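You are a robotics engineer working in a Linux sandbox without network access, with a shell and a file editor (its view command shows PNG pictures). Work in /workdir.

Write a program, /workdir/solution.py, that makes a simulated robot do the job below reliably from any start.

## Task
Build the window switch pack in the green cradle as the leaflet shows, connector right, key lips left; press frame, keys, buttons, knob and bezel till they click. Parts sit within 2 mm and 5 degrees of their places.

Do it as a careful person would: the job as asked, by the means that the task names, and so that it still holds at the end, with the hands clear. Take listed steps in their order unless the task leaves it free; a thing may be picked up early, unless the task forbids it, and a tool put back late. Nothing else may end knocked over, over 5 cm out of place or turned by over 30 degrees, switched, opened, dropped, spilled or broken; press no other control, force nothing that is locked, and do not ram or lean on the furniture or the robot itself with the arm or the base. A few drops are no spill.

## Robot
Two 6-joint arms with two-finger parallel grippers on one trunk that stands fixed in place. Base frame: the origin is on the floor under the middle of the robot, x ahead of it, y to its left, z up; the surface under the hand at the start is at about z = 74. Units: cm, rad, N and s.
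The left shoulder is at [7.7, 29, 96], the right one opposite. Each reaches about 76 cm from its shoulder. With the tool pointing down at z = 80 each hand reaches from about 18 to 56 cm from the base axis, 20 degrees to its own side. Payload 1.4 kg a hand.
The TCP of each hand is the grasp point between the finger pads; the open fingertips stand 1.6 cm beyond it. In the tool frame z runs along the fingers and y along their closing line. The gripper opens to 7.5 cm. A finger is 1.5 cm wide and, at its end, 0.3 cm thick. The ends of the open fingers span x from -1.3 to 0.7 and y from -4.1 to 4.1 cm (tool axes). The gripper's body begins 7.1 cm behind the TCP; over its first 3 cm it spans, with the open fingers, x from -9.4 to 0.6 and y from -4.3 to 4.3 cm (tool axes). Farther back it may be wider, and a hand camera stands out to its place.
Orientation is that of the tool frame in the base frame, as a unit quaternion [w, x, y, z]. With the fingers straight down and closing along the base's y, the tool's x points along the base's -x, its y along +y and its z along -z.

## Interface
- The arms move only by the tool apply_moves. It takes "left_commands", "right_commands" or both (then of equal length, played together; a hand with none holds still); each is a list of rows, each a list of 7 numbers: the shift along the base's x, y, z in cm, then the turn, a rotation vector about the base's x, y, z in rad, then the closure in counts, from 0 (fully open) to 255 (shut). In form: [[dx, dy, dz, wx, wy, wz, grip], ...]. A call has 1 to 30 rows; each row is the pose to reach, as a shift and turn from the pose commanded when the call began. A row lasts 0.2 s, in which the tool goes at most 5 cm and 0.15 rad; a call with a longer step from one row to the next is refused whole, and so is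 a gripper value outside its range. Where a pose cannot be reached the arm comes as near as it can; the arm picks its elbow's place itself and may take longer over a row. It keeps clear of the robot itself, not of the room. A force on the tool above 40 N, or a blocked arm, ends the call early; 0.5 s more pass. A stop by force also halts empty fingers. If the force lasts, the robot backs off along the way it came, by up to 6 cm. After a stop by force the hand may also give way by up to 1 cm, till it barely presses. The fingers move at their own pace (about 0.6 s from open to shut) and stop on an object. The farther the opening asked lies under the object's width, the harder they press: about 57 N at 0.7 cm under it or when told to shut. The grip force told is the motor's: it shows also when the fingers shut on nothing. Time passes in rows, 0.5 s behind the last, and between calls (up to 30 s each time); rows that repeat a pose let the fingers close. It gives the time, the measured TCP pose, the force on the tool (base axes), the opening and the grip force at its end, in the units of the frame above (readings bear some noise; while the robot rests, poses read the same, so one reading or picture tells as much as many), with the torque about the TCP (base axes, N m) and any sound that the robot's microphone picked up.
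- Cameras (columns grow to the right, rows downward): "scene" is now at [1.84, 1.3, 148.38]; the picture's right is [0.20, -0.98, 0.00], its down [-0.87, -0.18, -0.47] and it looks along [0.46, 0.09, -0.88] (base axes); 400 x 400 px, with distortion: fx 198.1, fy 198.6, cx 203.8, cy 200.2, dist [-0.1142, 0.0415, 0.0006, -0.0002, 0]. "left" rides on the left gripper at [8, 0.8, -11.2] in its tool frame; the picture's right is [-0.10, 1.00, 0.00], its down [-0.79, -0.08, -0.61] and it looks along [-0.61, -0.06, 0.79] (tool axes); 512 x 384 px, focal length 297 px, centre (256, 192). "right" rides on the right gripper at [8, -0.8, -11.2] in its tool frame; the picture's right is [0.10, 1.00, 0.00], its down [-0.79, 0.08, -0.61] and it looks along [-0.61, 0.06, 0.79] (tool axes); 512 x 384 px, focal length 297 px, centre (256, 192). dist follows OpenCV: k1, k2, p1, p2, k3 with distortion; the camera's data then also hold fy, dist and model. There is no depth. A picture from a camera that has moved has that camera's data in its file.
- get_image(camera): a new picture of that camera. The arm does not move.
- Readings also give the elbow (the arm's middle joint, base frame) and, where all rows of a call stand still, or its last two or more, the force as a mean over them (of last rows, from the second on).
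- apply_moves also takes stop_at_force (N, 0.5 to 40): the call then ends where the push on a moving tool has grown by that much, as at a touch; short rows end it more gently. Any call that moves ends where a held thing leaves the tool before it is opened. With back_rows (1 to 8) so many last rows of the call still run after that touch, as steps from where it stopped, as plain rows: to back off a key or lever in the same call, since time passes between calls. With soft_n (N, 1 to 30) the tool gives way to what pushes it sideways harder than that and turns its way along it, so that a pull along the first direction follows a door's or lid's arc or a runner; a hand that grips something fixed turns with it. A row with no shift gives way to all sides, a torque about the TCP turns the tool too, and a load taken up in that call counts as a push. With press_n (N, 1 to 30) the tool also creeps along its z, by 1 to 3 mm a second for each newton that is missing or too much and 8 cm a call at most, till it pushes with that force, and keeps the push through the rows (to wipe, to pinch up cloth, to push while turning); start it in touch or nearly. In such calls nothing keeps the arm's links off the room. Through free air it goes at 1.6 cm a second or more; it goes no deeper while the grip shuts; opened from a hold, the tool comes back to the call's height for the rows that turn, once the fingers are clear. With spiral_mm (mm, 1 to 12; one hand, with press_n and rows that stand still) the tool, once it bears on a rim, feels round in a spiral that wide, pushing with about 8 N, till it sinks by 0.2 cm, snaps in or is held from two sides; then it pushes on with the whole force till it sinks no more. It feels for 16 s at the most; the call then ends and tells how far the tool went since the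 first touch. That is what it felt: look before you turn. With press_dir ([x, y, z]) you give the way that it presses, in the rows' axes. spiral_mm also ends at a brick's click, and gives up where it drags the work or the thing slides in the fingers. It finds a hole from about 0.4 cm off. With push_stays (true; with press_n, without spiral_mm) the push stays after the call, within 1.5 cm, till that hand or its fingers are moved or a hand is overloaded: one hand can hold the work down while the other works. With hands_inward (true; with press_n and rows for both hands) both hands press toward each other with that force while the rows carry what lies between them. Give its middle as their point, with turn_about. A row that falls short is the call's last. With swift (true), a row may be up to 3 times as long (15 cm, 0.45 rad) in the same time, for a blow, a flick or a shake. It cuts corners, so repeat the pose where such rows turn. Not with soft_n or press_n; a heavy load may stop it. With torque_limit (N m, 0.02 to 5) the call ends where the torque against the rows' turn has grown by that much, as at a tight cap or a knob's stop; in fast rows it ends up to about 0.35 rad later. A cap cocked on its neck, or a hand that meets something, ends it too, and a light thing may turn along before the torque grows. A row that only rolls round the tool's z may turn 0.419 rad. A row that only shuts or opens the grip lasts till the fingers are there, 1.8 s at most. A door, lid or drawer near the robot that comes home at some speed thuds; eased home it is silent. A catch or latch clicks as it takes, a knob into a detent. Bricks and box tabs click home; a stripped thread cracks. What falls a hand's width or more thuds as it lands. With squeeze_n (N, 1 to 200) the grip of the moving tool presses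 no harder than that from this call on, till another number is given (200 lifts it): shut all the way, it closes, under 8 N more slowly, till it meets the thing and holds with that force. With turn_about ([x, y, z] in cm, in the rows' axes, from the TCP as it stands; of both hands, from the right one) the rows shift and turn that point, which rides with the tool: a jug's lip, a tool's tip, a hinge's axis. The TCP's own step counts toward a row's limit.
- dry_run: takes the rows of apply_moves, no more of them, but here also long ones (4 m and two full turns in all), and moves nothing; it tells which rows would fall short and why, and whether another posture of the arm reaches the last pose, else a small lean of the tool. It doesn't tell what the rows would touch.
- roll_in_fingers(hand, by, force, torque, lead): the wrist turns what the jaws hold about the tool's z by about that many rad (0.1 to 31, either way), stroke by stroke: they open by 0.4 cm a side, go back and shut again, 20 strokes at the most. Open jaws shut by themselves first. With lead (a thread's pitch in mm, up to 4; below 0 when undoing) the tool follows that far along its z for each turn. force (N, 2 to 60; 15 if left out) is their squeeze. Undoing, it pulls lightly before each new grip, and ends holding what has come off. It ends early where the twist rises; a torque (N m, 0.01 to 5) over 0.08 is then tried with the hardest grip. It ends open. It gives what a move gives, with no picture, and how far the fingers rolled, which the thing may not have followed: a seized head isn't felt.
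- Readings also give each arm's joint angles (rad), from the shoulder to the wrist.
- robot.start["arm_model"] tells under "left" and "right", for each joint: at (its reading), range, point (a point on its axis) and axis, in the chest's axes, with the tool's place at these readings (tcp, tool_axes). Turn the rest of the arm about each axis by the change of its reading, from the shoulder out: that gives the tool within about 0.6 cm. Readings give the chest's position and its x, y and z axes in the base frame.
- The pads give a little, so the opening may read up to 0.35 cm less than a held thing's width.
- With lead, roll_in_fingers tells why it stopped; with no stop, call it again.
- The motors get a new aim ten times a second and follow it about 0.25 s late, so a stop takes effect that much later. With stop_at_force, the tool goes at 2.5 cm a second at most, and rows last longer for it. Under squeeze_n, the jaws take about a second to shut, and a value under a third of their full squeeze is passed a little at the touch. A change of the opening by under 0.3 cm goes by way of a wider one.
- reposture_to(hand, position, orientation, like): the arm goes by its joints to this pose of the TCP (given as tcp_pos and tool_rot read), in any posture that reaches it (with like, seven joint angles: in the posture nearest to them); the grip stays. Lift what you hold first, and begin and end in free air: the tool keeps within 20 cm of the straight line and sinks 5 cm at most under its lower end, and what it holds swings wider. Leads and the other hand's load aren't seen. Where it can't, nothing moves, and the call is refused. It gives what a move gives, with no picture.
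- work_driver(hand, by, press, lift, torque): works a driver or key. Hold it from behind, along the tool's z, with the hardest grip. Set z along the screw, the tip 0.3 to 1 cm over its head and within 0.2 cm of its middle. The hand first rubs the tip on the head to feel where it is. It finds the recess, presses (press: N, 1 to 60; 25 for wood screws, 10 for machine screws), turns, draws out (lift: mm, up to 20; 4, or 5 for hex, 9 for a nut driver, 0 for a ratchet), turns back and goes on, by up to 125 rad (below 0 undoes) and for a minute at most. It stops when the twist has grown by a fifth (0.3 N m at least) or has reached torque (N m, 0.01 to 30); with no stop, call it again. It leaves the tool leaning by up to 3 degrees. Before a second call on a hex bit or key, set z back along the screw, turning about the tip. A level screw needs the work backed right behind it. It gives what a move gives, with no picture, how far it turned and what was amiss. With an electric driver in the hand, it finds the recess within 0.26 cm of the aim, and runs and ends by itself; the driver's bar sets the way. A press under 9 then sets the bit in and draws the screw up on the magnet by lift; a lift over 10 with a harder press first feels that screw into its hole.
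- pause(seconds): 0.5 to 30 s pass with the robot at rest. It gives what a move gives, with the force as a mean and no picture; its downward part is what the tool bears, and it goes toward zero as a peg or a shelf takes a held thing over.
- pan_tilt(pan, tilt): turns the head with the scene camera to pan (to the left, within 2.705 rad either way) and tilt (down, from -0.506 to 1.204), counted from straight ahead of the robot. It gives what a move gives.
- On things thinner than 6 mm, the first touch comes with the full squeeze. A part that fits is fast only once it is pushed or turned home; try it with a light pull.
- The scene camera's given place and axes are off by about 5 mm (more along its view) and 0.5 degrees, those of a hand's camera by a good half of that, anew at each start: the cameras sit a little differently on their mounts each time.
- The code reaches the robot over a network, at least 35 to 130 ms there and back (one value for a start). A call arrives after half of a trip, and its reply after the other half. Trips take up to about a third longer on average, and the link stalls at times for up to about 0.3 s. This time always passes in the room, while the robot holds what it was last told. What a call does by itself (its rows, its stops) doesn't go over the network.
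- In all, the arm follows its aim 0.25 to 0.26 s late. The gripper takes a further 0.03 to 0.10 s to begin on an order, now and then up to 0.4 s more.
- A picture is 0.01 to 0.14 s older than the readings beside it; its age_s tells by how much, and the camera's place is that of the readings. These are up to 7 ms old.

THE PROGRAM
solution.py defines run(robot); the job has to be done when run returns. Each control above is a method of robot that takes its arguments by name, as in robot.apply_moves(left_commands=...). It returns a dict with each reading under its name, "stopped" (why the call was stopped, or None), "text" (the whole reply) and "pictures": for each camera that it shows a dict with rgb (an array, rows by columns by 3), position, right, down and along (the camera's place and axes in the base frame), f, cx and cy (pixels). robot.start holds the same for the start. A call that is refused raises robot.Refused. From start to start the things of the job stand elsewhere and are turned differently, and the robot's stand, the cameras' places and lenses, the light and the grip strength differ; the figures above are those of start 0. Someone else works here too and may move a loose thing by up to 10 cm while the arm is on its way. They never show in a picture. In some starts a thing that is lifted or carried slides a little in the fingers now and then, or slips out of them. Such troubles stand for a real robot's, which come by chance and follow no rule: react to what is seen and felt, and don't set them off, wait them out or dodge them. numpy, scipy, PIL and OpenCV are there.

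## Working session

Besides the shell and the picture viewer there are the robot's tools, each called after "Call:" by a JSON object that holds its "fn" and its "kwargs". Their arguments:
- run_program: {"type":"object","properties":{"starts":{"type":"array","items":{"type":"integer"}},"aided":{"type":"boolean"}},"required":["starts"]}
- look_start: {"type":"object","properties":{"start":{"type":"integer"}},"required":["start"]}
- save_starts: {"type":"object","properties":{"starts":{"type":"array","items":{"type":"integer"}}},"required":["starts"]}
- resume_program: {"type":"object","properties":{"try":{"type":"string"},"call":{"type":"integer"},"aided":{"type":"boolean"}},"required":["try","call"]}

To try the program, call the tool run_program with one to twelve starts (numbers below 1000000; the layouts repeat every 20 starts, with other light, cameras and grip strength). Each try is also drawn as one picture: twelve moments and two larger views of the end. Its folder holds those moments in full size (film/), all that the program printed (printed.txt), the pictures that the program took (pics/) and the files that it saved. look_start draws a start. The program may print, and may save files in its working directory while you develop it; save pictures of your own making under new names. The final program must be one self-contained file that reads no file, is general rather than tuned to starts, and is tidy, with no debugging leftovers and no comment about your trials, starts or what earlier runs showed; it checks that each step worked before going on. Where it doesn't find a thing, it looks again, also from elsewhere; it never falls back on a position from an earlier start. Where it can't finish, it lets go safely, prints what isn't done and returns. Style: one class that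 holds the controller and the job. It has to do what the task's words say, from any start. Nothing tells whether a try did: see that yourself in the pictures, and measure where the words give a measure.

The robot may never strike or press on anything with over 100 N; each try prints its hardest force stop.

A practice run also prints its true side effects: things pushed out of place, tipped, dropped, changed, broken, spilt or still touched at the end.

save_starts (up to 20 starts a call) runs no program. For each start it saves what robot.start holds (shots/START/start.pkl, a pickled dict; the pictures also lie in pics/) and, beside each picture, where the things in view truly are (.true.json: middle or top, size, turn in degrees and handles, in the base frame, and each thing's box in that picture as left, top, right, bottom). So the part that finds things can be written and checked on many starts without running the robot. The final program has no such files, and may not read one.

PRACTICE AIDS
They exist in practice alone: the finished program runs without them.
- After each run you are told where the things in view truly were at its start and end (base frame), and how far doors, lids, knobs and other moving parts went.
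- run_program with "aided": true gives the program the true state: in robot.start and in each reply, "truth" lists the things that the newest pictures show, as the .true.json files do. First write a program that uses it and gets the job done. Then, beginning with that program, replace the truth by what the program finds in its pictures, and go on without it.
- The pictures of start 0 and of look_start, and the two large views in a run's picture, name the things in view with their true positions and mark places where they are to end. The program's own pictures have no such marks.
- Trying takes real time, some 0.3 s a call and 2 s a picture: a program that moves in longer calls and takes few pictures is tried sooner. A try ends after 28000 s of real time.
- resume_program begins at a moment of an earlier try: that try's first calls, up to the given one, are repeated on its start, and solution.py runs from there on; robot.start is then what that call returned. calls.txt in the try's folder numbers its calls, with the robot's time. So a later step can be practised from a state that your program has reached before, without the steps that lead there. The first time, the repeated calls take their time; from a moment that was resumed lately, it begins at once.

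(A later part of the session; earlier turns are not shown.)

Call:
{"fn": "run_program", "kwargs": {"starts": [11,0], "aided": true}}

```text
start 11: the program ran to its end; ended at 175 s after 61 calls; force stops 0; side effects: none; picture: runs/018_start11/film.png
truly, at the start (base frame, cm): dark grey housing middle [44.0, 29.3, 74.9], turned -42.0 degrees; green circuit board middle [34.8, 22.4, 75.4], turned -43.0 degrees; silicone key pad middle [30.2, 17.5, 75.5], turned -49.0 degrees; orange pusher middle [56.0, -7.3, 75.0], turned 100.0 degrees; orange pusher middle [40.2, 9.7, 75.0], turned 68.0 degrees; orange pusher middle [42.3, -14.9, 75.0], turned 105.0 degrees; orange pusher middle [45.3, 20.6, 75.0], turned -93.0 degrees; white guide frame middle [23.1, 9.2, 75.7], turned -22.0 degrees; silver window key middle [60.8, 0.0, 74.9], turned -76.0 degrees; black window key middle [51.0, -5.6, 74.9], turned 51.0 degrees; black window key middle [47.3, -14.0, 74.9], turned -62.0 degrees; red push button middle [52.6, 15.6, 74.7], turned -26.0 degrees; green push button middle [45.0, -8.0, 74.7], turned 20.0 degrees; black mirror knob middle [48.9, 18.2, 75.0], turned 176.0 degrees; grey trim bezel middle [64.9, 9.0, 74.7], turned -47.0 degrees; grey tray middle [13.7, 38.4, 75.1], turned -45.0 degrees
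truly, at the end (base frame, cm): dark grey housing middle [44.0, 29.3, 74.9], turned -42.0 degrees; green circuit board middle [34.8, 22.4, 75.4], turned -43.0 degrees; silicone key pad middle [30.2, 17.5, 75.5], turned -49.0 degrees; orange pusher middle [56.0, -7.3, 75.0], turned 100.0 degrees; white guide frame middle [23.1, 9.2, 75.7], turned -22.0 degrees; silver window key middle [60.8, 0.0, 74.9], turned -76.0 degrees; silver window key middle [61.2, -7.0, 74.9], turned -5.0 degrees; black window key middle [51.0, -5.6, 74.9], turned 51.0 degrees; black window key middle [47.3, -14.0, 74.9], turned -62.0 degrees; blue push button middle [62.8, 2.8, 74.7], turned -163.0 degrees; grey trim bezel middle [61.6, 11.8, 74.7], turned -61.0 degrees; leaflet middle [67.6, 26.8, 87.3], turned -44.0 degrees
blue button@[20.8 10.6 -0. ]77/0 s0.00x0 72.6
silver key@[22.3  5.8 -0. ]28/1 s0.98x71 69.8

start 0: the program ran to its end; ended at 160 s after 47 calls; force stops 0; side effects: none; picture: runs/018_start0/film.png
truly, at the start (base frame, cm): dark grey housing middle [48.8, 21.3, 74.9], turned -50.0 degrees; green circuit board middle [36.4, 23.7, 75.4], turned -47.0 degrees; silicone key pad middle [30.8, 15.3, 75.5], turned -49.0 degrees; orange pusher middle [54.9, -10.3, 75.0], turned 49.0 degrees; orange pusher middle [61.3, -17.2, 75.0], turned -13.0 degrees; orange pusher middle [50.1, -7.4, 75.0], turned 111.0 degrees; orange pusher middle [37.4, -8.1, 75.0], turned -38.0 degrees; white guide frame middle [24.7, 11.5, 75.7], turned -48.0 degrees; silver window key middle [59.9, 8.5, 74.9], turned -61.0 degrees; silver window key middle [64.5, -4.9, 74.9], turned -56.0 degrees; black window key middle [59.0, -0.6, 74.9], turned -62.0 degrees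; black window key middle [58.5, -6.1, 74.9], turned -75.0 degrees; red push button middle [39.2, -1.1, 74.7], turned 80.0 degrees; blue push button middle [32.5, 0.3, 74.7], turned -71.0 degrees; green push button middle [30.1, 2.6, 74.7], turned -155.0 degrees; black mirror knob middle [47.8, -13.2, 75.0], turned 45.0 degrees
truly, at the end (base frame, cm): dark grey housing middle [48.8, 21.3, 74.9], turned -50.0 degrees; green circuit board middle [36.4, 23.7, 75.4], turned -47.0 degrees; silicone key pad middle [30.8, 15.3, 75.5], turned -49.0 degrees; orange pusher middle [54.9, -10.3, 75.0], turned 49.0 degrees; orange pusher middle [50.1, -7.4, 75.0], turned 111.0 degrees; orange pusher middle [37.4, -8.1, 75.0], turned -38.0 degrees; white guide frame middle [24.7, 11.5, 75.7], turned -48.0 degrees; silver window key middle [59.9, 8.5, 74.9], turned -61.0 degrees; silver window key middle [64.0, -4.6, 74.9], turned -64.0 degrees; black window key middle [58.8, -0.6, 74.9], turned -67.0 degrees; black window key middle [58.5, -6.1, 74.9], turned -75.0 degrees; red push button middle [39.2, -1.1, 74.7], turned 80.0 degrees; blue push button middle [32.5, 0.3, 74.7], turned -71.0 degrees; green push button middle [30.1, 2.6, 74.7], turned -155.0 degrees; black mirror knob middle [47.8, -13.2, 75.0], turned 45.0 degrees; grey trim bezel middle [63.5, -2.8, 74.8], turned -79.0 degrees
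bezel@[20.5  9.4  0. ]158/0 s0.99x248 71.3
```

```bash
cd /workdir/dev && ls && wc -l src/*.py && cat src/a_geo.py src/b_shapes.py
```

```text
aims.py
bak
base0.py
base1.py
bundle.py
bz.py
e1.py
e10.py
e11.py
e12.py
e13.py
e14.py
e2.py
e3.py
e4.py
e5.py
e6.py
e7.py
e8.py
e9.py
ed.py
fake.py
fing.py
fr.py
fr2.py
held.py
k1.pkl
k1.py
k10.py
k11.py
k12.py
k13.py
k2.py
k3.py
k4.pkl
k4.py
k5.pkl
k5.py
k5a.pkl
k6.py
k7.py
k8.py
k9.py
kin0.py
lg.py
lib.py
m1.py
m2.py
m3.py
m4.py
meas.py
models.py
mont.py
obs.pkl
oor.py
pl.py
pt.py
rect0.py
replay.py
show.py
sm.sh
src
t.py
t1.py
t2.py
tap.py
tr.py
truths.pkl
truths.py
   152 src/a_geo.py
   203 src/b_shapes.py
   194 src/c_vis.py
   202 src/d_find.py
   159 src/e_kin.py
   257 src/f_move.py
   417 src/g_see.py
    92 src/h_plan.py
   403 src/i_job.py
  2079 total
"""Builds the window switch pack in its cradle.

Lengths are in cm, angles in rad unless a name or a comment says degrees. A pose is a 4 x 4 matrix. A part's own frame
has x toward the connector, y toward the pins and z up, with the origin in the middle of its underside.
"""
import contextlib
import functools
import itertools
from types import SimpleNamespace as Record

import cv2
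import numpy as np
from numpy.lib.stride_tricks import sliding_window_view
from scipy import fft, ndimage
from scipy.spatial.distance import cdist


# ---------------------------------------------------------------------------------------------------------- poses

def rotation(vector):
    return cv2.Rodrigues(np.array(vector, float))[0]


def rotvec(matrix):
    """Rotation vector of a rotation matrix, exact for tiny angles too."""
    half = np.array([matrix[2, 1] - matrix[1, 2], matrix[0, 2] - matrix[2, 0], matrix[1, 0] - matrix[0, 1]]) / 2
    sine, cosine = np.sqrt(half @ half), (np.trace(matrix) - 1) / 2
    if sine > 1e-6:
        return half * np.arctan2(sine, cosine) / sine
    return half if cosine > 0 else cv2.Rodrigues(np.array(matrix))[0].ravel()


def pose(position=(0, 0, 0), turn=(0, 0, 0)):
    """Pose from a position and a rotation vector or matrix."""
    result = np.eye(4)
    result[:3, :3] = rotation(turn) if np.ndim(turn) == 1 else turn
    result[:3, 3] = position
    return result


def inverse(a):
    return pose(-a[:3, 3] @ a[:3, :3], a[:3, :3].T)


def moved(a, points):
    return np.asarray(points) @ a[:3, :3].T + a[:3, 3]


def carried(poses, points):
    """Like moved, for many poses at once."""
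    return points @ np.swapaxes(poses[..., :3, :3], -1, -2) + poses[..., None, :3, 3]


def offset(a, b):
    """Shift and turn that lead from pose a to pose b, in the axes of a."""
    return np.concatenate([(b[:3, 3] - a[:3, 3]) @ a[:3, :3], rotvec(a[:3, :3].T @ b[:3, :3])])


def raised(a, height):
    return pose((0, 0, height)) @ a


def heading(a):
    return np.arctan2(a[1, 0], a[0, 0])


def norm(vectors):
    return np.linalg.norm(vectors, axis=-1)


def unit(vectors):
    return vectors / (norm(vectors)[..., None] + 1e-12)


def squared_up(matrix):
    left, _, right = np.linalg.svd(matrix)
    return left @ right


def quaternion_matrix(quaternion):
    vector = np.array(quaternion[1:], float)
    return rotation(unit(vector) * 2 * np.arctan2(norm(vector), quaternion[0]))


def node(local, parent=None, shape=None, sigma=None, **more):
    """A rigid thing, placed relative to its parent. With sigma (3 shifts, 3 turns) pictures may correct its pose."""
    return Record(local=local, prior=local, parent=parent, shape=shape, sigma=sigma, lit=True, **more)


def world(thing):
    return thing.local if thing.parent is None else world(thing.parent) @ thing.local


def lineage(thing):
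    return [] if thing is None else [thing] + lineage(thing.parent)


def among(thing, things):
    return any(thing is other for other in things)


# --------------------------------------------------------------------------------------------------------- shapes

def solid(lower, upper, colour, probed=True):
    """Convex solid between two rings of points. The edges of a probed one are looked for in pictures."""
    lower, upper = np.array(lower, float), np.array(upper, float)
    corners = np.vstack([lower, upper])
    pairs = [(i, (i + 1) % len(lower)) for i in range(len(lower))]
    faces = [lower, upper] + [np.array([lower[i], lower[j], upper[j], upper[i]]) for i, j in pairs]
    normals = unit(np.array([np.cross(face, np.roll(face, -1, 0)).sum(0) for face in faces]))
    centres = np.array([face.mean(0) for face in faces])
    normals *= np.sign(((centres - corners.mean(0)) * normals).sum(1))[:, None]
    edges = [(upper[i], upper[j]) for i, j in pairs]
    if norm(upper[0] - lower[0]) > 0.03:
        edges += [(lower[i], lower[j]) for i, j in pairs] + list(zip(lower, upper))
    return Record(corners=corners, normals=normals, levels=(normals * centres).sum(1),
                  colour=np.array(colour, np.float32), edges=edges if probed else [])


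def prism(outline, z0, z1, colour, probed=True):
    return solid([(x, y, z0) for x, y in outline], [(x, y, z1) for x, y in outline], colour, probed)


def block(x0, x1, y0, y1, z0, z1, colour, probed=True):
    return prism([(x0, y0), (x1, y0), (x1, y1), (x0, y1)], z0, z1, colour, probed)


def slab(half_x, half_y, z0, z1, colour, x=0.0, y=0.0, probed=True):
    return block(x - half_x, x + half_x, y - half_y, y + half_y, z0, z1, colour, probed)


def disc(x, y, radius, z0, z1, colour, sides=10, probed=True):
    angles = np.arange(sides) * 2 * np.pi / sides
    radius *= 2 / (1 + np.cos(np.pi / sides))
    return prism(np.c_[x + radius * np.cos(angles), y + radius * np.sin(angles)], z0, z1, colour, probed)


def shape_of(solids, piece=0.45):
    """Joins solids, and cuts their edges into the short pieces that are looked for in pictures."""
    starts, steps = [np.zeros((0, 3))], [np.zeros((0, 3))]
    for a, b in (edge for part in solids for edge in part.edges):
        count = max(1, round(norm(b - a) / piece))
        starts.append(a + (np.arange(count)[:, None] + 0.5) / count * (b - a))
        steps.append(np.tile((b - a) / count, (count, 1)))
    corners = np.vstack([part.corners for part in solids])
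    return Record(solids=solids, mids=np.vstack(starts), spans=np.vstack(steps), low=corners.min(0),
                  high=corners.max(0))



def box_corners(shape):
    return np.array(list(itertools.product(*zip(shape.low, shape.high))))

# ------------------------------------------------------------------------------------------- the parts of the job

TABLE = 74.0
PLATE = 0.75
MAT = (80, 160, 205)
BOTH = (1, -1)
CORNERS = list(itertools.product(BOTH, BOTH))
KEY_COLUMN, BUTTON_COLUMN, ROW = 2.1, 5.8, 1.2
PINS = [(4.2, 1.4), (-4.2, 1.4)]


def cradle_shape():
    def wall(x0, x1, y0, y1, cut_x, cut_y):
        foot = [(x0, y0), (x1, y0), (x1, y1), (x0, y1)]
        top = [(x0 + cut_x, y0 + cut_y), (x1, y0 + cut_y), (x1, y1), (x0 + cut_x, y1)]
        green = (55, 115, 65)
        return [prism(foot, 0, 0.46, green), solid([(*p, 0.46) for p in foot], [(*p, 0.63) for p in top], green)]

    solids = [block(-8.37, 9.19, -4.79, 4.79, -PLATE, 0, (125, 125, 125)),
              block(-3.11, 3.11, -4.57, -3.64, 0, 0.04, (210, 210, 200)), *wall(-7.44, -8.03, -3.14, 3.14, -0.13, 0)]
    for sy in BOTH:
        solids += wall(7.44, 8.03, sy * 1.26, sy * 3.14, 0.13, 0)
    for sx, sy in CORNERS:
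        solids += wall(sx * 4.01, sx * 7.44, sy * 2.55, sy * 3.14, 0, sy * 0.13)
        solids.append(disc(0.4 + sx * 7.8, sy * 4.02, 0.38, 0.05, 0.2, (185, 185, 180)))
    return shape_of(solids)


def rack_shape():
    holes = [slab(0.47, 0.47, 0.85, 0.855, (70, 70, 70), x) for x in (-6, -2, 2, 6)]
    return shape_of([slab(7.63, 1.42, 0, 0.85, (185, 187, 187))] + holes)


def rails_shape():
    rails = [slab(0.4, 6.2, 0.25, 1.24, (185, 187, 187), s * 5.2) for s in BOTH]
    return shape_of([slab(6.21, 6.21, 0, 0.25, (110, 110, 110))] + rails)


def rest_shape():
    rails = [slab(0.5, 2.4, 0.2, 0.98, (185, 187, 187), s * 5.2) for s in BOTH]
    return shape_of([slab(5.7, 2.4, 0, 0.2, (110, 110, 110))] + rails)


def housing_shape():
    grey = (60, 58, 60)
    solids = [slab(7.4, 2.5, 0, 0.55, grey), block(7.4, 8.86, -1.13, 1.13, 0, 0.93, (200, 197, 187))]
    solids += [block(sx * 7.24, sx * 7.4, -2.5, 2.5, 0.55, 1.14, grey) for sx in BOTH]
    solids += [block(sx * 1.52, sx * 7.24, sy * 2.35, sy * 2.5, 0.55, 1.14, grey) for sx, sy in CORNERS]
    return shape_of(solids + [disc(x, y, 0.15, 0.55, 1.8, grey, 6, False) for x, y in PINS])


def board_shape():
    solids = [slab(7.1, 2.2, 0, 0.16, (35, 120, 55))]
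    for x, y in PINS:
        solids += [disc(x, y, 0.39, 0.16, 0.165, (205, 210, 200)), disc(x, y, 0.23, 0.16, 0.17, (30, 30, 30), 8)]
    for (sx, sy), x in itertools.product(CORNERS, (KEY_COLUMN, BUTTON_COLUMN)):
        solids.append(disc(sx * x, sy * ROW, 0.425, 0.16, 0.165, (205, 170, 60)))
    return shape_of(solids)


def pad_shape():
    beige = (215, 207, 187)
    solids = [slab(7.11, 2.21, 0, 0.22, beige)] + [disc(x, y, 0.23, 0.22, 0.225, (40, 40, 40), 8) for x, y in PINS]
    for (sx, sy), x in itertools.product(CORNERS, (KEY_COLUMN, BUTTON_COLUMN)):
        solids.append(disc(sx * x, sy * ROW, 0.435, 0.22, 0.45, beige))
    return shape_of(solids)


def frame_shape():
    white = (225, 222, 210)
    solids = [slab(7.4, 2.51, 0, 0.3, white)] + [disc(x, y, 0.22, 0.3, 0.305, (50, 50, 50), 8) for x, y in PINS]
    for sx, sy in CORNERS:
        post, socket = (sx * BUTTON_COLUMN, sy * ROW), (sx * KEY_COLUMN, sy * ROW)
        solids += [slab(0.55, 0.55, 0.3, 0.7, white, *post), slab(0.31, 0.31, 0.7, 1.3, white, *post),
                   slab(0.85, 0.85, 0.3, 0.62, white, *socket), slab(0.67, 0.67, 0.62, 1.09, white, *socket),
                   slab(0.525, 0.525, 1.09, 1.095, (70, 70, 65), *socket)]
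    return shape_of(solids)


def bezel_shape(on_mat):
    grey = (95, 95, 98)
    solids = [slab(0.61, 2.2, 1.25, 1.49, grey)] + [slab(7.5, 2.66, 0, 0.01, np.multiply(MAT, 0.4), probed=False)] * on_mat
    for s in BOTH:
        solids += [block(s * 3.59, s * 4.98, -2.2, 2.2, 1.25, 1.49, grey),
                   block(s * 6.61, s * 7.79, -2.2, 2.2, 1.25, 1.49, grey),
                   block(-7.79, 7.79, s * 2.2, s * 2.86, 1.25, 1.49, grey),
                   block(-7.79, 7.79, s * 2.66, s * 2.86, 0, 1.25, grey),
                   block(s * 7.5, s * 7.79, -2.66, 2.66, 0, 1.25, grey)]
    solids += [block(sx * 4.98, sx * 6.61, sy * 2.04, sy * 2.2, 1.25, 1.49, grey) for sx, sy in CORNERS]
    return shape_of(solids)


def pusher_shape():
    rings = [[(sx * half, sy * half, z) for sx, sy in ((1, 1), (-1, 1), (-1, -1), (1, -1))]
             for half, z in ((0.29, 0), (0.395, 0.24), (0.395, 1.84), (0.29, 2))]
    return shape_of([solid(a, b, (235, 135, 65)) for a, b in zip(rings, rings[1:])], 0.35)


def key_shape(cap, mark):
    def section(x, low, top):
        return [(x, s * y, z) for s in BOTH for y, z in ((0.925, low), (0.925, top - 0.15), (0.84, top))[::s]]

    sections = [section(-1.38, 1.53, 1.77), section(-0.27, 1.43, 1.76), section(1.04, 1.38, 1.56)]
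    arrow = prism([(-0.74, 0), (-0.24, -0.33), (-0.24, 0.33)], 1.765, 1.78, mark)
    return shape_of([slab(1.1, 0.93, 0, 1.45, (40, 45, 50)), arrow]
                    + [solid(a, b, cap) for a, b in zip(sections, sections[1:])], 0.35)


def button_shape(colour):
    return shape_of([slab(0.69, 0.69, 0, 1.47, colour)], 0.35)


def knob_shape():
    black = (35, 42, 48)
    return shape_of([disc(0, 0, 0.735, 0, 1.95, black, 14), disc(0, 0, 0.56, 2.04, 2.06, (165, 165, 165), 12)], 0.35)


def finger_shape(side):
    def ring(up, inner, outer):
        back = -FINGER_HALF - 0.85 * (up - FINGER_SECTIONS[0, 0])
        return [(x, side * y, FINGER_END - up) for x, y in ((FINGER_HALF, inner), (FINGER_HALF, outer), (back, outer), (back, inner))]

    rings = [ring(*section) for section in FINGER_SECTIONS]
    return shape_of([solid(a, b, (60, 62, 62), k < 2) for k, (a, b) in enumerate(zip(rings, rings[1:]))])


FINGER_END, FINGER_HALF = 1.62, 0.65
FINGERTIP = np.array([0, 0, FINGER_END - 0.4])
FINGER_SECTIONS = np.array([(0.22, -0.01, 0.268), (2.85, 0.065, 0.753), (6.68, 0.314, 2.33), (8.92, 0.32, 2.33)])
FINGERS = [finger_shape(side) for side in BOTH]
FINGER_SKIN = np.array([(x, y, FINGER_END - up) for up in (0, 0.4, 0.8, 1.3, 2, 2.8, 4, 5.5)
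                        for x in np.linspace(FINGER_HALF, -FINGER_HALF - 0.8 * up, int(3.6 + min(up, 3) * 1.4))
                        for y in (0, np.interp(up, FINGER_SECTIONS[:, 0], FINGER_SECTIONS[:, 2]))])
KNUCKLES = np.array([(x, y * half, z) for x, half, z in ((-9.4, 4.3, -7.1), (9.5, 2, -10)) for y in np.linspace(-1, 1, 5)])
HAND_SPHERES = np.array([(x, y, z, 3.25) for x, z in ((-7.3, -8.3), (-2, -8.65)) for y in (-3.4, 3.4)]
                        + [(-4.4, 0, -13, 4), (-4.4, 0, -17, 4.5), (3.5, 0, -12.5, 1.6), (8.3, 0, -11.6, 1.9)])
PALM = shape_of([block(-9.4, 0.6, -4.3, 4.3, -9.6, -6.2, (60, 62, 62), False),
                 disc(-4.4, 0, 3, -20, -9.6, (60, 62, 62), 8, False)])
SHAPES = {
    "cradle": cradle_shape(), "rack": rack_shape(), "rails": rails_shape(), "rest": rest_shape(),
    "housing": housing_shape(), "board": board_shape(), "pad": pad_shape(), "frame": frame_shape(),
    "bezel": bezel_shape(True), "lifted bezel": bezel_shape(False), "pusher": pusher_shape(), "knob": knob_shape(),
    "silver key": key_shape((185, 188, 185), (25, 25, 25)), "black key": key_shape((45, 43, 42), (195, 195, 190)),
    "red button": button_shape((185, 50, 45)), "green button": button_shape((55, 145, 75)),
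    "blue button": button_shape((55, 85, 175)),
    "leaflet": shape_of([block(-21.5, 21.5, 0, 12, -1, 30, (205, 200, 188), False)]),
    "chest": shape_of([block(-12, 16.5, -42, 42, 79, 85.3, (60, 60, 60), False)]),
}

STANDS = ["rack", "rails", "rest"]
LONG = ["housing", "board", "pad", "frame", "bezel"]

# The leaflet's steps: the part, the part that guides it, its place, how far over that place it first meets something,
# and whether it clicks.
STEPS = [Record(kind=kind, base=base, seat=pose((x, y, z)), entry=entry, clicks=clicks) for kind, base, x, y, z, entry, clicks in [
    ("housing", "cradle", 0, 0, 0.8, 0.6, False),
    ("board", "housing", 0, 0, 1.38, 1.2, False),
    ("pad", "housing", 0, 0, 1.52, 1.05, False),
    ("frame", "housing", 0, 0, 1.96, 0.6, True),
    *[("pusher", "frame", sx * KEY_COLUMN, sy * ROW, 1.93, 1.1, False) for sx in (-1, 1) for sy in BOTH],
    *[("silver key", "frame", -KEY_COLUMN, sy * ROW, 2.58, 0.55, True) for sy in BOTH],
    *[("black key", "frame", KEY_COLUMN, sy * ROW, 2.58, 0.55, True) for sy in BOTH],
    ("red button", "frame", -BUTTON_COLUMN, -ROW, 2.67, 0.65, True),
    ("knob", "frame", -BUTTON_COLUMN, ROW, 2.67, 0.65, True),
    ("green button", "frame", BUTTON_COLUMN, -ROW, 2.67, 0.65, True),
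    ("blue button", "frame", BUTTON_COLUMN, ROW, 2.67, 0.65, True),
    ("bezel", "frame", 0, 0, 2.0, 1.5, True),
]]

# Where a part is taken from above: x or (x, y), the directions (degrees from x) that the hand may face, the width between the
# fingers, the height of the top there, and how deep the fingertips go below it. With the first of these it is built in.
ALONG, ACROSS_IT, ALL_ROUND = (0, 180), (90, 270), (0, 90, 180, 270)
HANDLES = {
    "housing": [((-2.5, 2.5), ALONG, 5.0, 1.15, [0.9]), ((-5.8, 5.8), ALONG, 5.0, 1.15, [0.95]),
                ((-7.32,), ACROSS_IT, 0.16, 1.15, [0.55]), ((8.05,), ACROSS_IT, 1.62, 1.15, [0.58])],
    "board": [((0,), ALONG, 4.4, 0.16, [0.6, 0.4, 0.16]), ((-5.8, -3, 3, 5.8), ALONG, 4.4, 0.16, [0.65, 0.16])],
    "pad": [((0,), ALONG, 4.42, 0.22, [0.7, 0.45, 0.22]), ((-5.8, -3, 3, 5.8), ALONG, 4.42, 0.22, [0.7, 0.22])],
    "frame": [((0,), ALONG, 5.0, 0.3, [0.65, 0.3]), ((-4, 4), ALONG, 5.0, 0.3, [0.7, 0.3])],
    "bezel": [((0,), ALONG, 5.72, 1.49, [1.05]), ((-6, -3, 3, 6), ALONG, 5.72, 1.49, [1.2]),
              (list(itertools.product((-4.28, 0, 4.28), (-1.2, 0, 1.2))), ACROSS_IT, 1.3, 1.49, [0.7])],
    "pusher": [((0,), ALL_ROUND, 0.8, 2.0, [0.95])],
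    "key": [((0,), ALONG, 1.88, 1.76, [1.05]), ((-0.5, 0.5), ALONG, 1.88, 1.76, [1.05])],
    "button": [((0,), ALL_ROUND, 1.4, 1.47, [1.0])],
    "knob": [((0,), range(0, 360, 15), 1.48, 2.05, [1.15])],
}

# Where a finger may press on a part.
PRESS_SPOTS = {
    "housing": [(x, -0.3, 0.58) for x in (0, -5.5, 5.5)], "board": [(x, 1.0, 0.16) for x in (0, -2.6, 2.6)],
    "pad": [(0, 1.0, 0.22), (-4, -0.3, 0.22), (4, -0.3, 0.22)], "frame": [(x, 0, 0.3) for x in (0, -4.1, 4.1)],
    "bezel": [(x, 0, 1.49) for x in (0, -4.3, 4.2)], "pusher": [(0, 0, 2.0)], "key": [(0, 0, 1.74)],
    "button": [(0, 0, 1.47)], "knob": [(0, 0, 2.05)],
}

# The faces that a small part may lie on, as turns from upright, each with the angle (degrees) after which it looks the same.
ON_SIDE, ON_END, ON_TOP = rotation((np.pi / 2, 0, 0)), rotation((0, np.pi / 2, 0)), rotation((np.pi, 0, 0))
LIES = {
    "pusher": [(np.eye(3), 90), (ON_END, 180)],
    "knob": [(np.eye(3), 15), (ON_END, 360), (ON_TOP, 15)],
    "button": [(np.eye(3), 90), (ON_END, 360), (ON_TOP, 90)],
    "key": [(turn, 360) for turn in (np.eye(3), ON_SIDE, ON_SIDE.T, ON_END, ON_END.T, ON_TOP)],
}
```

```bash
cd /workdir/dev && cat src/c_vis.py src/d_find.py
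```

```text
# ------------------------------------------------------------------------------------- fitting shapes to pictures

def project(view, points, camera=None):
    """Pixels and depths of points given in the base frame."""
    camera = world(view) if camera is None else camera
    local = (points - camera[:3, 3]) @ camera[:3, :3]
    return local[..., :2] / np.maximum(local[..., 2:], 0.1) * view.focal + view.centre, local[..., 2]


def rays(view, pixels):
    flat = (np.asarray(pixels) - view.centre) / view.focal
    return np.concatenate([flat, np.ones_like(flat[..., :1])], -1) @ world(view)[:3, :3].T


def on_plane(view, pixels, height):
    origin, way = world(view)[:3, 3], rays(view, pixels)
    return origin + way * (height - origin[2]) / np.minimum(way[..., 2:], -1e-3)


def sample(image, pixels):
    grid = np.asarray(pixels, np.float32).reshape(len(pixels), -1, 2)
    values = cv2.remap(image, grid, None, cv2.INTER_LINEAR, borderMode=cv2.BORDER_REPLICATE)
    return values.reshape(pixels.shape[:-1] + image.shape[2:])


def cast(view, things, pixels):
    """What the pixels should show: depth, colour and the index of the thing (-1 for the mat)."""
    camera, ways = world(view), rays(view, pixels)
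    depth, owner = np.full(len(pixels), 1e3), np.full(len(pixels), -1)
    colour = np.tile(np.float32(MAT), (len(pixels), 1))
    u, v = pixels[:, 0].copy(), pixels[:, 1].copy()
    first, last = pixels.min(0), pixels.max(0)
    for index, thing in enumerate(things):
        place = world(thing)
        seen_from = inverse(place) @ camera
        box, ahead = project(view, box_corners(thing.shape), seen_from)
        if ahead.max() < 1 or (box.min(0) > last).any() or (box.max(0) < first).any():
            continue
        for part in thing.shape.solids:
            outline = project(view, part.corners, seen_from)[0]
            (u0, v0), (u1, v1) = outline.min(0), outline.max(0)
            near = np.flatnonzero((u >= u0) & (u <= u1) & (v >= v0) & (v <= v1))
            if not len(near):
                continue
            normals = part.normals @ place[:3, :3].T
            slope = normals @ ways[near].T + 1e-12
            reach = (part.levels - part.normals @ seen_from[:3, 3])[:, None] / slope
            entries = np.where(slope < 0, reach, 0)
            entry = entries.max(0)
            hit = (entry > 0) & (entry < np.where(slope > 0, reach, 1e3).min(0)) & (entry < depth[near])
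            shade = 0.58 + 0.42 * thing.lit * np.maximum(normals[entries[:, hit].argmax(0), 2], -0.4)
            near = near[hit]
            depth[near], owner[near], colour[near] = entry[hit], index, shade[:, None] * part.colour
    return depth, colour, owner


BLOOM = 0.22  # pixels by which a bright face looks larger than it is
ACROSS = np.arange(-3.25, 3.3, 0.5)
WINDOW = np.arange(-4, 4.1, 0.5)
SPREAD = np.exp(-0.5 * ((WINDOW[:, None] - ACROSS[1:] + 0.25) / 1.1) ** 2).astype(np.float32) * 0.181


def probes(view, thing, scene, most=260):
    """The visible pieces of a thing's edges, each with the run of colour that is expected across it."""
    place = world(thing)
    mids, spans = thing.shape.mids, thing.shape.spans
    pixel, depth = project(view, moved(place, mids))
    along = project(view, moved(place, mids + spans / 2))[0] - project(view, moved(place, mids - spans / 2))[0]
    normal = unit(along[:, ::-1] * (1, -1))
    keep = np.flatnonzero((depth > 2) & (norm(along) > 1.2) & (sample(view.usable, pixel) > 0.99))
    things = [thing] + [other for other in scene if other is not thing]
    if len(keep):
        sides = pixel[keep, None] + normal[keep, None] * np.array([-0.1, 0.1])[:, None]
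        far, colour, _ = cast(view, things, sides.reshape(-1, 2))
        in_front = np.abs(far.reshape(-1, 2).min(1) - depth[keep]) < 0.006 * depth[keep]
        keep = keep[in_front & (norm(colour[::2] - colour[1::2]) > 22)]
    if not len(keep):
        return None
    keep = keep[np.linspace(0, len(keep) - 1, min(most, len(keep))).astype(int)]
    line = pixel[keep, None] + normal[keep, None] * ACROSS[:, None]
    far, colour, owner = (a.reshape(len(keep), len(ACROSS), *a.shape[1:]) for a in cast(view, things, line.reshape(-1, 2)))
    steps = np.diff(colour, axis=1)
    foreign = np.where(far[:, 1:] < far[:, :-1], owner[:, 1:], owner[:, :-1]) != 0
    foreign[:, len(ACROSS) // 2 - 1] = False
    jump = steps[:, len(ACROSS) // 2 - 1]
    hue_change = norm(unit(colour[:, len(ACROSS) // 2 - 1] + 25) - unit(colour[:, len(ACROSS) // 2] + 25))
    muting = np.float32(np.clip(3 * hue_change, 0, 0.7))[:, None, None]
    template = SPREAD @ (steps - muting * steps.mean(2, keepdims=True))
    strength = np.sqrt((template ** 2).sum((1, 2))) + 1e-3
    return Record(view=view, thing=thing, index=keep, points=mids[keep], pixel=pixel[keep], normal=normal[keep],
                  along=along[keep], jump=jump, muting=muting, template=template / strength[:, None, None], strength=strength,
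                  crowding=(norm(steps) * foreign).sum(1) / (norm(jump) + 1))


def match(probe, reach):
    """Looks for each piece of edge within reach pixels across it; notes where it lies and how well it agrees."""
    shifts = np.arange(-reach - 0.5, reach + 0.6, 0.5)
    across = np.arange(len(shifts) + len(WINDOW) + 5) * 0.5 + shifts[0] + WINDOW[0] - 1.5
    grid = (probe.pixel[:, None, None] + probe.normal[:, None, None] * across[:, None]
            + probe.along[:, None, None] * np.linspace(-0.32, 0.32, 5)[:, None, None])
    run = sample(probe.view.image, grid).mean(1)
    run -= probe.muting * run.mean(2, keepdims=True)
    slope = ndimage.gaussian_filter1d(run, 1.2, axis=1, order=1, mode="nearest")[:, 3:-3]
    likeness = np.einsum("nsck,nkc->ns", sliding_window_view(slope, len(WINDOW), axis=1), probe.template)
    support = norm(probe.template)
    support = np.minimum(1, 5 * support / (support.max(1, keepdims=True) + 1e-9))
    energy = np.einsum("nsk,nk->ns", sliding_window_view((slope ** 2).sum(2), len(WINDOW), axis=1), support)
    score = likeness / np.sqrt(energy + (0.15 * probe.strength[:, None]) ** 2 + 6)
    peak = (likeness[:, 1:-1] >= likeness[:, :-2]) & (likeness[:, 1:-1] > likeness[:, 2:])
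    score = np.where(peak, np.clip(score[:, 1:-1], 0, 1), 0)
    best = (score * (1 - 0.25 * (shifts[1:-1] / reach) ** 2)).argmax(1)
    rows = np.arange(len(best))
    before, top, after = (likeness[rows, best + k] for k in range(3))
    probe.shift = shifts[best + 1] + np.clip(0.25 * (after - before) / np.maximum(2 * top - before - after, 1e-6), -0.25, 0.25)
    probe.shift += BLOOM * np.tanh(probe.jump.mean(1) / 40)
    probe.score = score[rows, best]
    probe.target = probe.pixel + probe.normal * probe.shift[:, None]
    variance = 0.25 ** 2 + (3.0 / np.maximum(top, 0.1)) ** 2 + (0.8 * probe.crowding) ** 2 + (1 / norm(probe.along)) ** 2
    probe.weight = np.clip((probe.score - 0.4) / 0.35, 0, 1) / variance
    return probe


def slide(probe, reach):
    """Looks for all pieces of edge together, shifted by up to reach pixels in any direction."""
    view = probe.view
    if not hasattr(view, "slopes"):
        soft = cv2.GaussianBlur(view.image, (0, 0), 1.3)
        view.slopes = np.concatenate([cv2.Sobel(soft, -1, 1, 0), cv2.Sobel(soft, -1, 0, 1)], 2) / 8
        view.slopes *= (view.usable / np.sqrt((view.slopes ** 2).sum(2) + 30))[..., None]
    reach = int(reach)
    padded = np.pad(view.slopes, ((reach, reach), (reach, reach), (0, 0)))
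    wanted = (probe.normal[:, :, None] * unit(probe.jump)[:, None]).reshape(-1, 6).astype(np.float32)
    total = np.zeros((2 * reach + 1,) * 2)
    for (u, v), direction in zip(np.round(probe.pixel).astype(int), wanted):
        total += np.maximum(padded[v:v + 2 * reach + 1, u:u + 2 * reach + 1] @ direction, 0) ** 2
    rows, columns = np.mgrid[-reach:reach + 1, -reach:reach + 1]
    best = (total * (1 - 0.1 * (rows ** 2 + columns ** 2) / reach ** 2)).argmax()
    probe.target = probe.pixel + (columns.flat[best], rows.flat[best])
    probe.weight = np.full(len(wanted), 5 / len(wanted))
    return probe


def adjust(measured, free, tolerance):
    """Moves the free nodes so that the edges fall where they were found. Returns the information gained."""
    size = 6 * len(free)
    stiffness = np.concatenate([1 / np.square(item.sigma) for item in free])
    for scale in (4, 2, 1, 1):
        information, pull = np.zeros((size, size)), np.zeros(size)
        for probe in measured:
            camera, points = world(probe.view), moved(world(probe.thing), probe.points)
            pixel, depth = project(probe.view, points)
            miss = ((probe.target - pixel) * probe.normal).sum(1)
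            slope = np.c_[probe.normal * probe.view.focal, -((pixel - probe.view.centre) * probe.normal).sum(1)]
            slope = slope / depth[:, None] @ camera[:3, :3].T
            jacobian = np.zeros((len(miss), size))
            for k, item in enumerate(free):
                sign = among(item, lineage(probe.thing)) - among(item, lineage(probe.view))
                if sign:
                    place = world(item)
                    jacobian[:, 6 * k:6 * k + 3] = sign * slope @ place[:3, :3]
                    jacobian[:, 6 * k + 3:6 * k + 6] = sign * np.cross(points - place[:3, 3], slope) @ place[:3, :3]
            weight = probe.weight / (1 + (miss / (tolerance * scale)) ** 2) ** 2
            information += jacobian.T @ (jacobian * weight[:, None])
            pull += jacobian.T @ (miss * weight)
        drift = np.concatenate([offset(item.prior, item.local) for item in free])
        step = np.linalg.solve(information + np.diag(stiffness), pull - stiffness * drift)
        for item, change in zip(free, step.reshape(-1, 6)):
            item.local = item.local @ pose(change[:3], change[3:])
    return information


def fit(pairs, free, scene, reaches=(4, 2, 1.5)):
    """Fits the free nodes to the pictures. pairs lists (view, thing); a reach over 6 pixels is searched as a whole.

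    The result tells for each pair the share of its edges that were found, and how many there are in view.
    """
    result = Record(share=np.zeros(len(pairs)), count=np.zeros(len(pairs)), information=np.zeros((6 * len(free),) * 2))
    for reach in reaches:
        found = [probes(view, thing, scene) for view, thing in pairs]
        measured = [(slide if reach > 6 else match)(probe, reach) for probe in found if probe]
        if measured and free:
            result.information = adjust(measured, free, 50 if reach > 6 else 0.3 + 0.4 * reach)
    result.found = found
    for k, probe in enumerate(found):
        if probe:
            pixel, depth = project(probe.view, moved(world(probe.thing), probe.points))
            miss = ((probe.target - pixel) * probe.normal).sum(1) / np.hypot(1, 0.04 * probe.view.focal / depth)
            probe.miss = miss
            worth = np.minimum(norm(probe.jump), 90) * np.minimum(norm(probe.along), 5)
            result.share[k] = np.average(np.clip((probe.score - 0.3) / 0.35, 0, 1) * np.exp(-miss ** 4), weights=worth + 1e-6)
            result.count[k] = len(miss)
    return result


# ---------------------------------------------------------------------------------------------- finding the parts

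def mat_coloured(image):
    red, green, blue = (image[..., k] for k in range(3))
    return (blue > 1.45 * red + 5) & (green > red + 0.45 * (blue - red)) & (green < red + 0.88 * (blue - red))


def picture_view(picture, gains=None):
    """A picture as a node at the camera's given place, with its colours scaled so that the mat looks as it should."""
    image = picture["rgb"].astype(np.float32)
    centre = np.array([picture["cx"], picture["cy"]]) - 0.5
    usable = np.zeros(image.shape[:2], np.float32)
    usable[5:-5, 5:-5] = 1
    if picture.get("dist") is not None:
        lens = np.array([[picture["f"], 0, centre[0]], [0, picture["fy"], centre[1]], [0, 0, 1]])
        ideal = np.array([[picture["f"], 0, centre[0]], [0, picture["f"], centre[1]], [0, 0, 1]])
        image = cv2.undistort(image, lens, np.array(picture["dist"], float), None, ideal)
    small = cv2.resize(image, None, fx=0.25, fy=0.25, interpolation=cv2.INTER_AREA)
    mat = small[mat_coloured(small) & (small[..., 2] > 70)]
    if len(mat) > 150:
        low, high = np.percentile(mat[:, 2], (45, 90))
        gains = np.float32(MAT) / mat[(mat[:, 2] >= low) & (mat[:, 2] <= high)].mean(0)
        gains[0] = np.clip(np.sqrt(gains[0] * gains[1]), 0.9 * gains[1], 1.1 * gains[1])
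    elif gains is None:
        gains = np.ones(3, np.float32)
    axes = squared_up(np.array([picture["right"], picture["down"], picture["along"]]).T)
    return node(pose(picture["position"], axes), image=image * gains, soft=cv2.GaussianBlur(image * gains, (0, 0), 0.7),
                gains=gains, focal=picture["f"], centre=centre, usable=usable)


def silhouettes(view, things, grow=0):
    mask = np.zeros(view.image.shape[:2], np.uint8)
    for thing in things:
        seen_from = inverse(world(thing)) @ world(view)
        for part in thing.shape.solids:
            pixels, depth = project(view, part.corners, seen_from)
            if depth.min() > 0.5:
                cv2.fillConvexPoly(mask, cv2.convexHull(np.round(pixels).astype(np.int32)), 1)
    return cv2.dilate(mask, np.ones((2 * grow + 1,) * 2, np.uint8)) > 0


def shadowed(view, centres, radii, things=()):
    """The pixels that spheres or large things cover."""
    rows, columns = view.image.shape[:2]
    pixels = np.stack(np.meshgrid(np.arange(1.5, columns, 4), np.arange(1.5, rows, 4)), -1)
    sights = centres - world(view)[:3, 3]
    covered = (unit(rays(view, pixels)) @ sights.T > np.sqrt(np.maximum(norm(sights) ** 2 - radii ** 2, 0))).any(2)
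    covered |= cast(view, things, pixels.reshape(-1, 2))[2].reshape(covered.shape) >= 0
    return np.kron(covered, np.ones((4, 4), bool))



def tones(colours):
    """Sorts colours into classes that light and shade do not change: mat, orange, red, green, blue, light, dark."""
    red, green, blue = (colours[..., k] for k in range(3))
    hue = np.argmax([mat_coloured(colours) & (blue > 62),
                     (red > 1.35 * blue + 10) & (red > 1.15 * green) & (green - blue > 0.2 * (red - blue)),
                     (red > 1.3 * green + 10) & (red > 1.2 * blue),
                     (green > 1.2 * red + 8) & (green > 1.1 * blue),
                     (blue > 1.25 * green + 12) & (blue > 1.45 * red + 5) & (blue > 62),
                     np.ones(red.shape, bool)], 0)
    result = np.eye(6, 7, dtype=np.float32)[hue]
    result[..., 6] = result[..., 5] * np.clip((155 - colours.mean(-1)) / 85, 0, 1)
    result[..., 5] -= result[..., 6]
    return result


def agreement(seen, usable, doubt, models, weights):
    """For each shift of each model over the seen tones: the weighted sum of how well they agree, less the doubt."""
    image = np.concatenate([seen, (1 - doubt - (seen ** 2).sum(-1) / 2)[..., None], seen[..., :1] ** 0], -1) * usable[..., None]
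    kernel = np.concatenate([models, models[..., :1] ** 0, -(models ** 2).sum(-1, keepdims=True) / 2], -1) * weights[..., None]
    size = [fft.next_fast_len(n, True) for n in image.shape[-3:-1]]
    spectra = [fft.rfft2(np.moveaxis(layers, -1, -3).astype(np.float32), size) for layers in (image, kernel)]
    sums = fft.irfft2(np.einsum("...kij,...kij->...ij", spectra[0], spectra[1].conj()), size)
    return sums[..., :image.shape[-3] - kernel.shape[-3] + 1, :image.shape[-2] - kernel.shape[-2] + 1]


@functools.cache
def top_view(kind, step):
    """The tones of a shape from above, the same both ways round, and their weights; a strip of mat counts a little."""
    half = np.ceil((np.maximum(SHAPES[kind].high, -SHAPES[kind].low)[:2] + 0.8) / step).astype(int)
    columns, rows = np.meshgrid(*(np.arange(-3 * n - 1, 3 * n + 2) for n in half))
    view = node(pose((0, 0, 300), (np.pi, 0, 0)), focal=900 / step, centre=np.zeros(2))
    colour = cast(view, [node(np.eye(4), shape=SHAPES[kind])], np.c_[columns.ravel(), -rows.ravel()])[1]
    model = tones(colour).reshape(2 * half[1] + 1, 3, -1, 3, 7).mean((1, 3))
    model = (model + model[::-1, ::-1]) / 2
    weights = model @ (0.5, 1, 1, 3, 1, 1, 1)
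    return model, weights / weights.sum()


def flat_candidates(view, kinds, centre, radius, hidden, most=3, step=0.5):
    """Likely places and headings of large flat things, from the picture laid flat on the table."""
    line = np.arange(-radius, radius + step, step)
    grid = np.stack([*np.meshgrid(line, line), np.zeros((len(line),) * 2)], -1)
    sheets = [pose((*centre[:2], TABLE + 1.2), (0, 0, yaw)) for yaw in np.radians(np.arange(0, 180, 7.5))]
    source = cv2.GaussianBlur(np.dstack([tones(view.soft), view.usable * ~hidden]), (0, 0), view.focal / 250)
    projections = (project(view, moved(sheet, grid)) for sheet in sheets)
    flat = np.array([sample(source, pixels) * (depth > 1)[..., None] for pixels, depth in projections])
    found = []
    for kind in kinds:
        model, weights = top_view(kind, step)
        scores = agreement(flat[..., :7], flat[..., 7], 0.55, model, weights)
        peaks = np.argwhere((scores == ndimage.maximum_filter(scores, (3, 9, 17))) & (scores > 0.05))
        places = []
        for k, row, column in peaks[np.argsort(-scores[tuple(peaks.T)])]:
            place = sheets[k] @ pose(grid[row + len(model) // 2, column + model.shape[1] // 2])
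            if len(places) < most and all(norm(place[:2, 3] - other[:2, 3]) > 3.5 for other in places):
                places.append(place)
        found += [(kind, place) for place in places]
    return found


def surroundings(view, bench, hidden):
    """The mat's extent in the bench's frame, and the leaflet and the walls as things to keep clear of."""
    across, away = np.arange(-60, 60, 0.5), np.arange(-40, 64, 0.5)
    grid = np.stack([*np.meshgrid(across, away), np.zeros((len(away), len(across)))], -1)
    pixels = project(view, moved(world(bench), grid))[0]
    colours = sample(view.soft * (view.usable * ~hidden)[..., None], pixels)
    mat = ndimage.binary_opening(mat_coloured(colours) & (colours[..., 2] > 70), np.ones((3, 3)))
    labels = ndimage.label(ndimage.binary_dilation(mat, iterations=4))[0]
    mat &= labels == np.bincount(labels[mat]).argmax()
    low, high = np.percentile(grid[mat][:, :2], (0.3, 99.7), axis=0)
    walls = [block(high[0] + 1, high[0] + 30, -90, 90, -1, 90, MAT), block(-90, 90, high[1] + 6, high[1] + 30, -1, 90, MAT)]
    things = [node(np.eye(4), bench, shape_of([wall], 50)) for wall in walls]

    paper = (colours.min(-1) > 95) & (colours[..., 0] > 0.85 * colours[..., 2]) & (grid[..., 1] > 8)
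    beyond = ndimage.uniform_filter1d(paper * 1.0, 30, axis=0, origin=-15)
    foot = paper & ~np.roll(paper, 1, 0) & np.roll(mat, 3, 0) & (beyond > 0.3)
    x, y = grid[foot & (grid[..., 1] < high[1] - 3)][:, :2].T
    lines = [(slope, level) for slope in np.arange(-0.3, 0.3, 0.015) for level in np.arange(40, 8, -0.25)]
    slope, level = max(lines, key=lambda line: np.exp(-((y - line[0] * x - line[1]) / 0.6) ** 2).sum())
    rows, columns = np.searchsorted(away, level + slope * across) + np.arange(1, 5)[:, None], np.arange(len(across))
    strip = (paper[rows, columns].any(0) * 1.0 - mat[rows[-1], columns]) * (across > low[0]) * (across < high[0])
    middle = across[np.convolve(strip, np.ones(84), "same").argmax()]
    stand = pose((middle, level + slope * middle, 0), (0, 0, np.arctan(slope))) @ pose(turn=(-0.5, 0, 0))
    return np.array([low, high]), [node(stand, bench, SHAPES["leaflet"])] + things


def resting(kind, turn, middle):
    """Pose of a part that is turned so and lies on a surface, with its middle over the given point of it."""
    corners = box_corners(SHAPES[kind]) @ turn.T
    return pose(np.array(middle) - (*corners.mean(0)[:2], corners[:, 2].min()), turn)


def leeway(local, shift, turn, rise=0.012, lean=0.004):
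    """Sigma, in a thing's own axes, for a thing that may shift and turn on the surface that it lies on."""
    upright = np.abs(local[2, :3]) > 0.7
    return np.r_[np.where(upright, rise, shift), np.where(upright, turn, lean)]


def surprises(view, scene):
    """For each pixel, how far (0 to 1) its tone is from what the known things and the mat would show there."""
    rows, columns = view.image.shape[:2]
    pixels = np.stack(np.meshgrid(np.arange(0.5, columns, 2), np.arange(0.5, rows, 2)), -1)
    expected = tones(cast(view, scene, pixels.reshape(-1, 2))[1]).reshape(rows // 2, -1, 7).repeat(2, 0).repeat(2, 1)
    seen = tones(view.soft)
    misses = [((seen - np.roll(expected, shift, (0, 1))) ** 2).sum(2) / 2 for shift in itertools.product((-2, 0, 2), repeat=2)]
    return np.min(misses, 0) * (1 - seen[..., 0]) * view.usable


def colour_patches(view, surprise):
    """Unexplained patches of the picture in the colours of small parts: the kinds each may be, its pixel, its radius."""
    seen, patches = tones(view.soft), []
    kinds_by_tone = [["pusher"], ["red button"], ["green button"], ["blue button"], ["silver key", "black key", "knob"]]
    for kinds, tone in zip(kinds_by_tone, [*cv2.split(seen[..., 1:5]), seen[..., 5] + seen[..., 6]]):
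        mask = cv2.morphologyEx((tone * surprise > 0.3).astype(np.uint8), cv2.MORPH_CLOSE, np.ones((3, 3)))
        thickness = cv2.GaussianBlur(cv2.distanceTransform(mask, cv2.DIST_L2, 3), (0, 0), 1)
        for _ in range(40):
            radius, pixel = cv2.minMaxLoc(thickness)[1::2]
            if radius < 1.6:
                break
            patches.append((kinds, np.array(pixel, float), radius))
            cv2.circle(thickness, pixel, int(1.9 * radius + 2), 0, -1)
    return patches


def colour_fits(view, surprise, things, middle, slack=0):
    """For each of some guesses at one spot: how much more of the picture it explains than the known scene (cm2), the
    share of its pixels that have the right tone, and the level shift, of up to slack mm across the sight, that is best.
    """
    camera = world(view)
    sight = middle - camera[:3, 3]
    right = unit(np.cross(camera[:3, 1], sight))
    lens = node(pose(camera[:3, 3], np.array([right, np.cross(unit(sight), right), unit(sight)]).T),
                focal=10 * norm(sight), centre=np.zeros(2))
    half = int(5 * max(norm(thing.shape.high - thing.shape.low) for thing in things)) + 2
    line = np.arange(-half - slack, half + slack + 1.0)
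    grid = np.stack(np.meshgrid(line, line), -1)
    pixels = project(view, camera[:3, 3] + rays(lens, grid))[0]
    seen, usable = tones(sample(view.soft, pixels)), sample(view.usable, pixels)
    casts = [cast(lens, [thing], grid[slack:len(line) - slack, slack:len(line) - slack].reshape(-1, 2)) for thing in things]
    inside = np.array([owner == 0 for _, _, owner in casts], np.float32).reshape(len(things), 2 * half + 1, -1)
    models = tones(np.array([colour for _, colour, _ in casts])).reshape(*inside.shape, 7)
    results = []
    for gains, model, mask in zip(agreement(seen, usable, 0.8 - 0.6 * sample(surprise, pixels), models, inside), models, inside):
        row, column = np.unravel_index(gains.argmax(), gains.shape)
        window = np.s_[row:row + len(mask), column:column + len(mask)]
        right_tone = np.average(1 - ((seen[window] - model) ** 2).sum(2) / 2, weights=mask * usable[window] + 1e-9)
        way = rays(lens, np.array([column - slack, row - slack], float))
        results.append((gains[row, column] / 100, right_tone, way * sight[2] / way[2] - sight))
    return results
```

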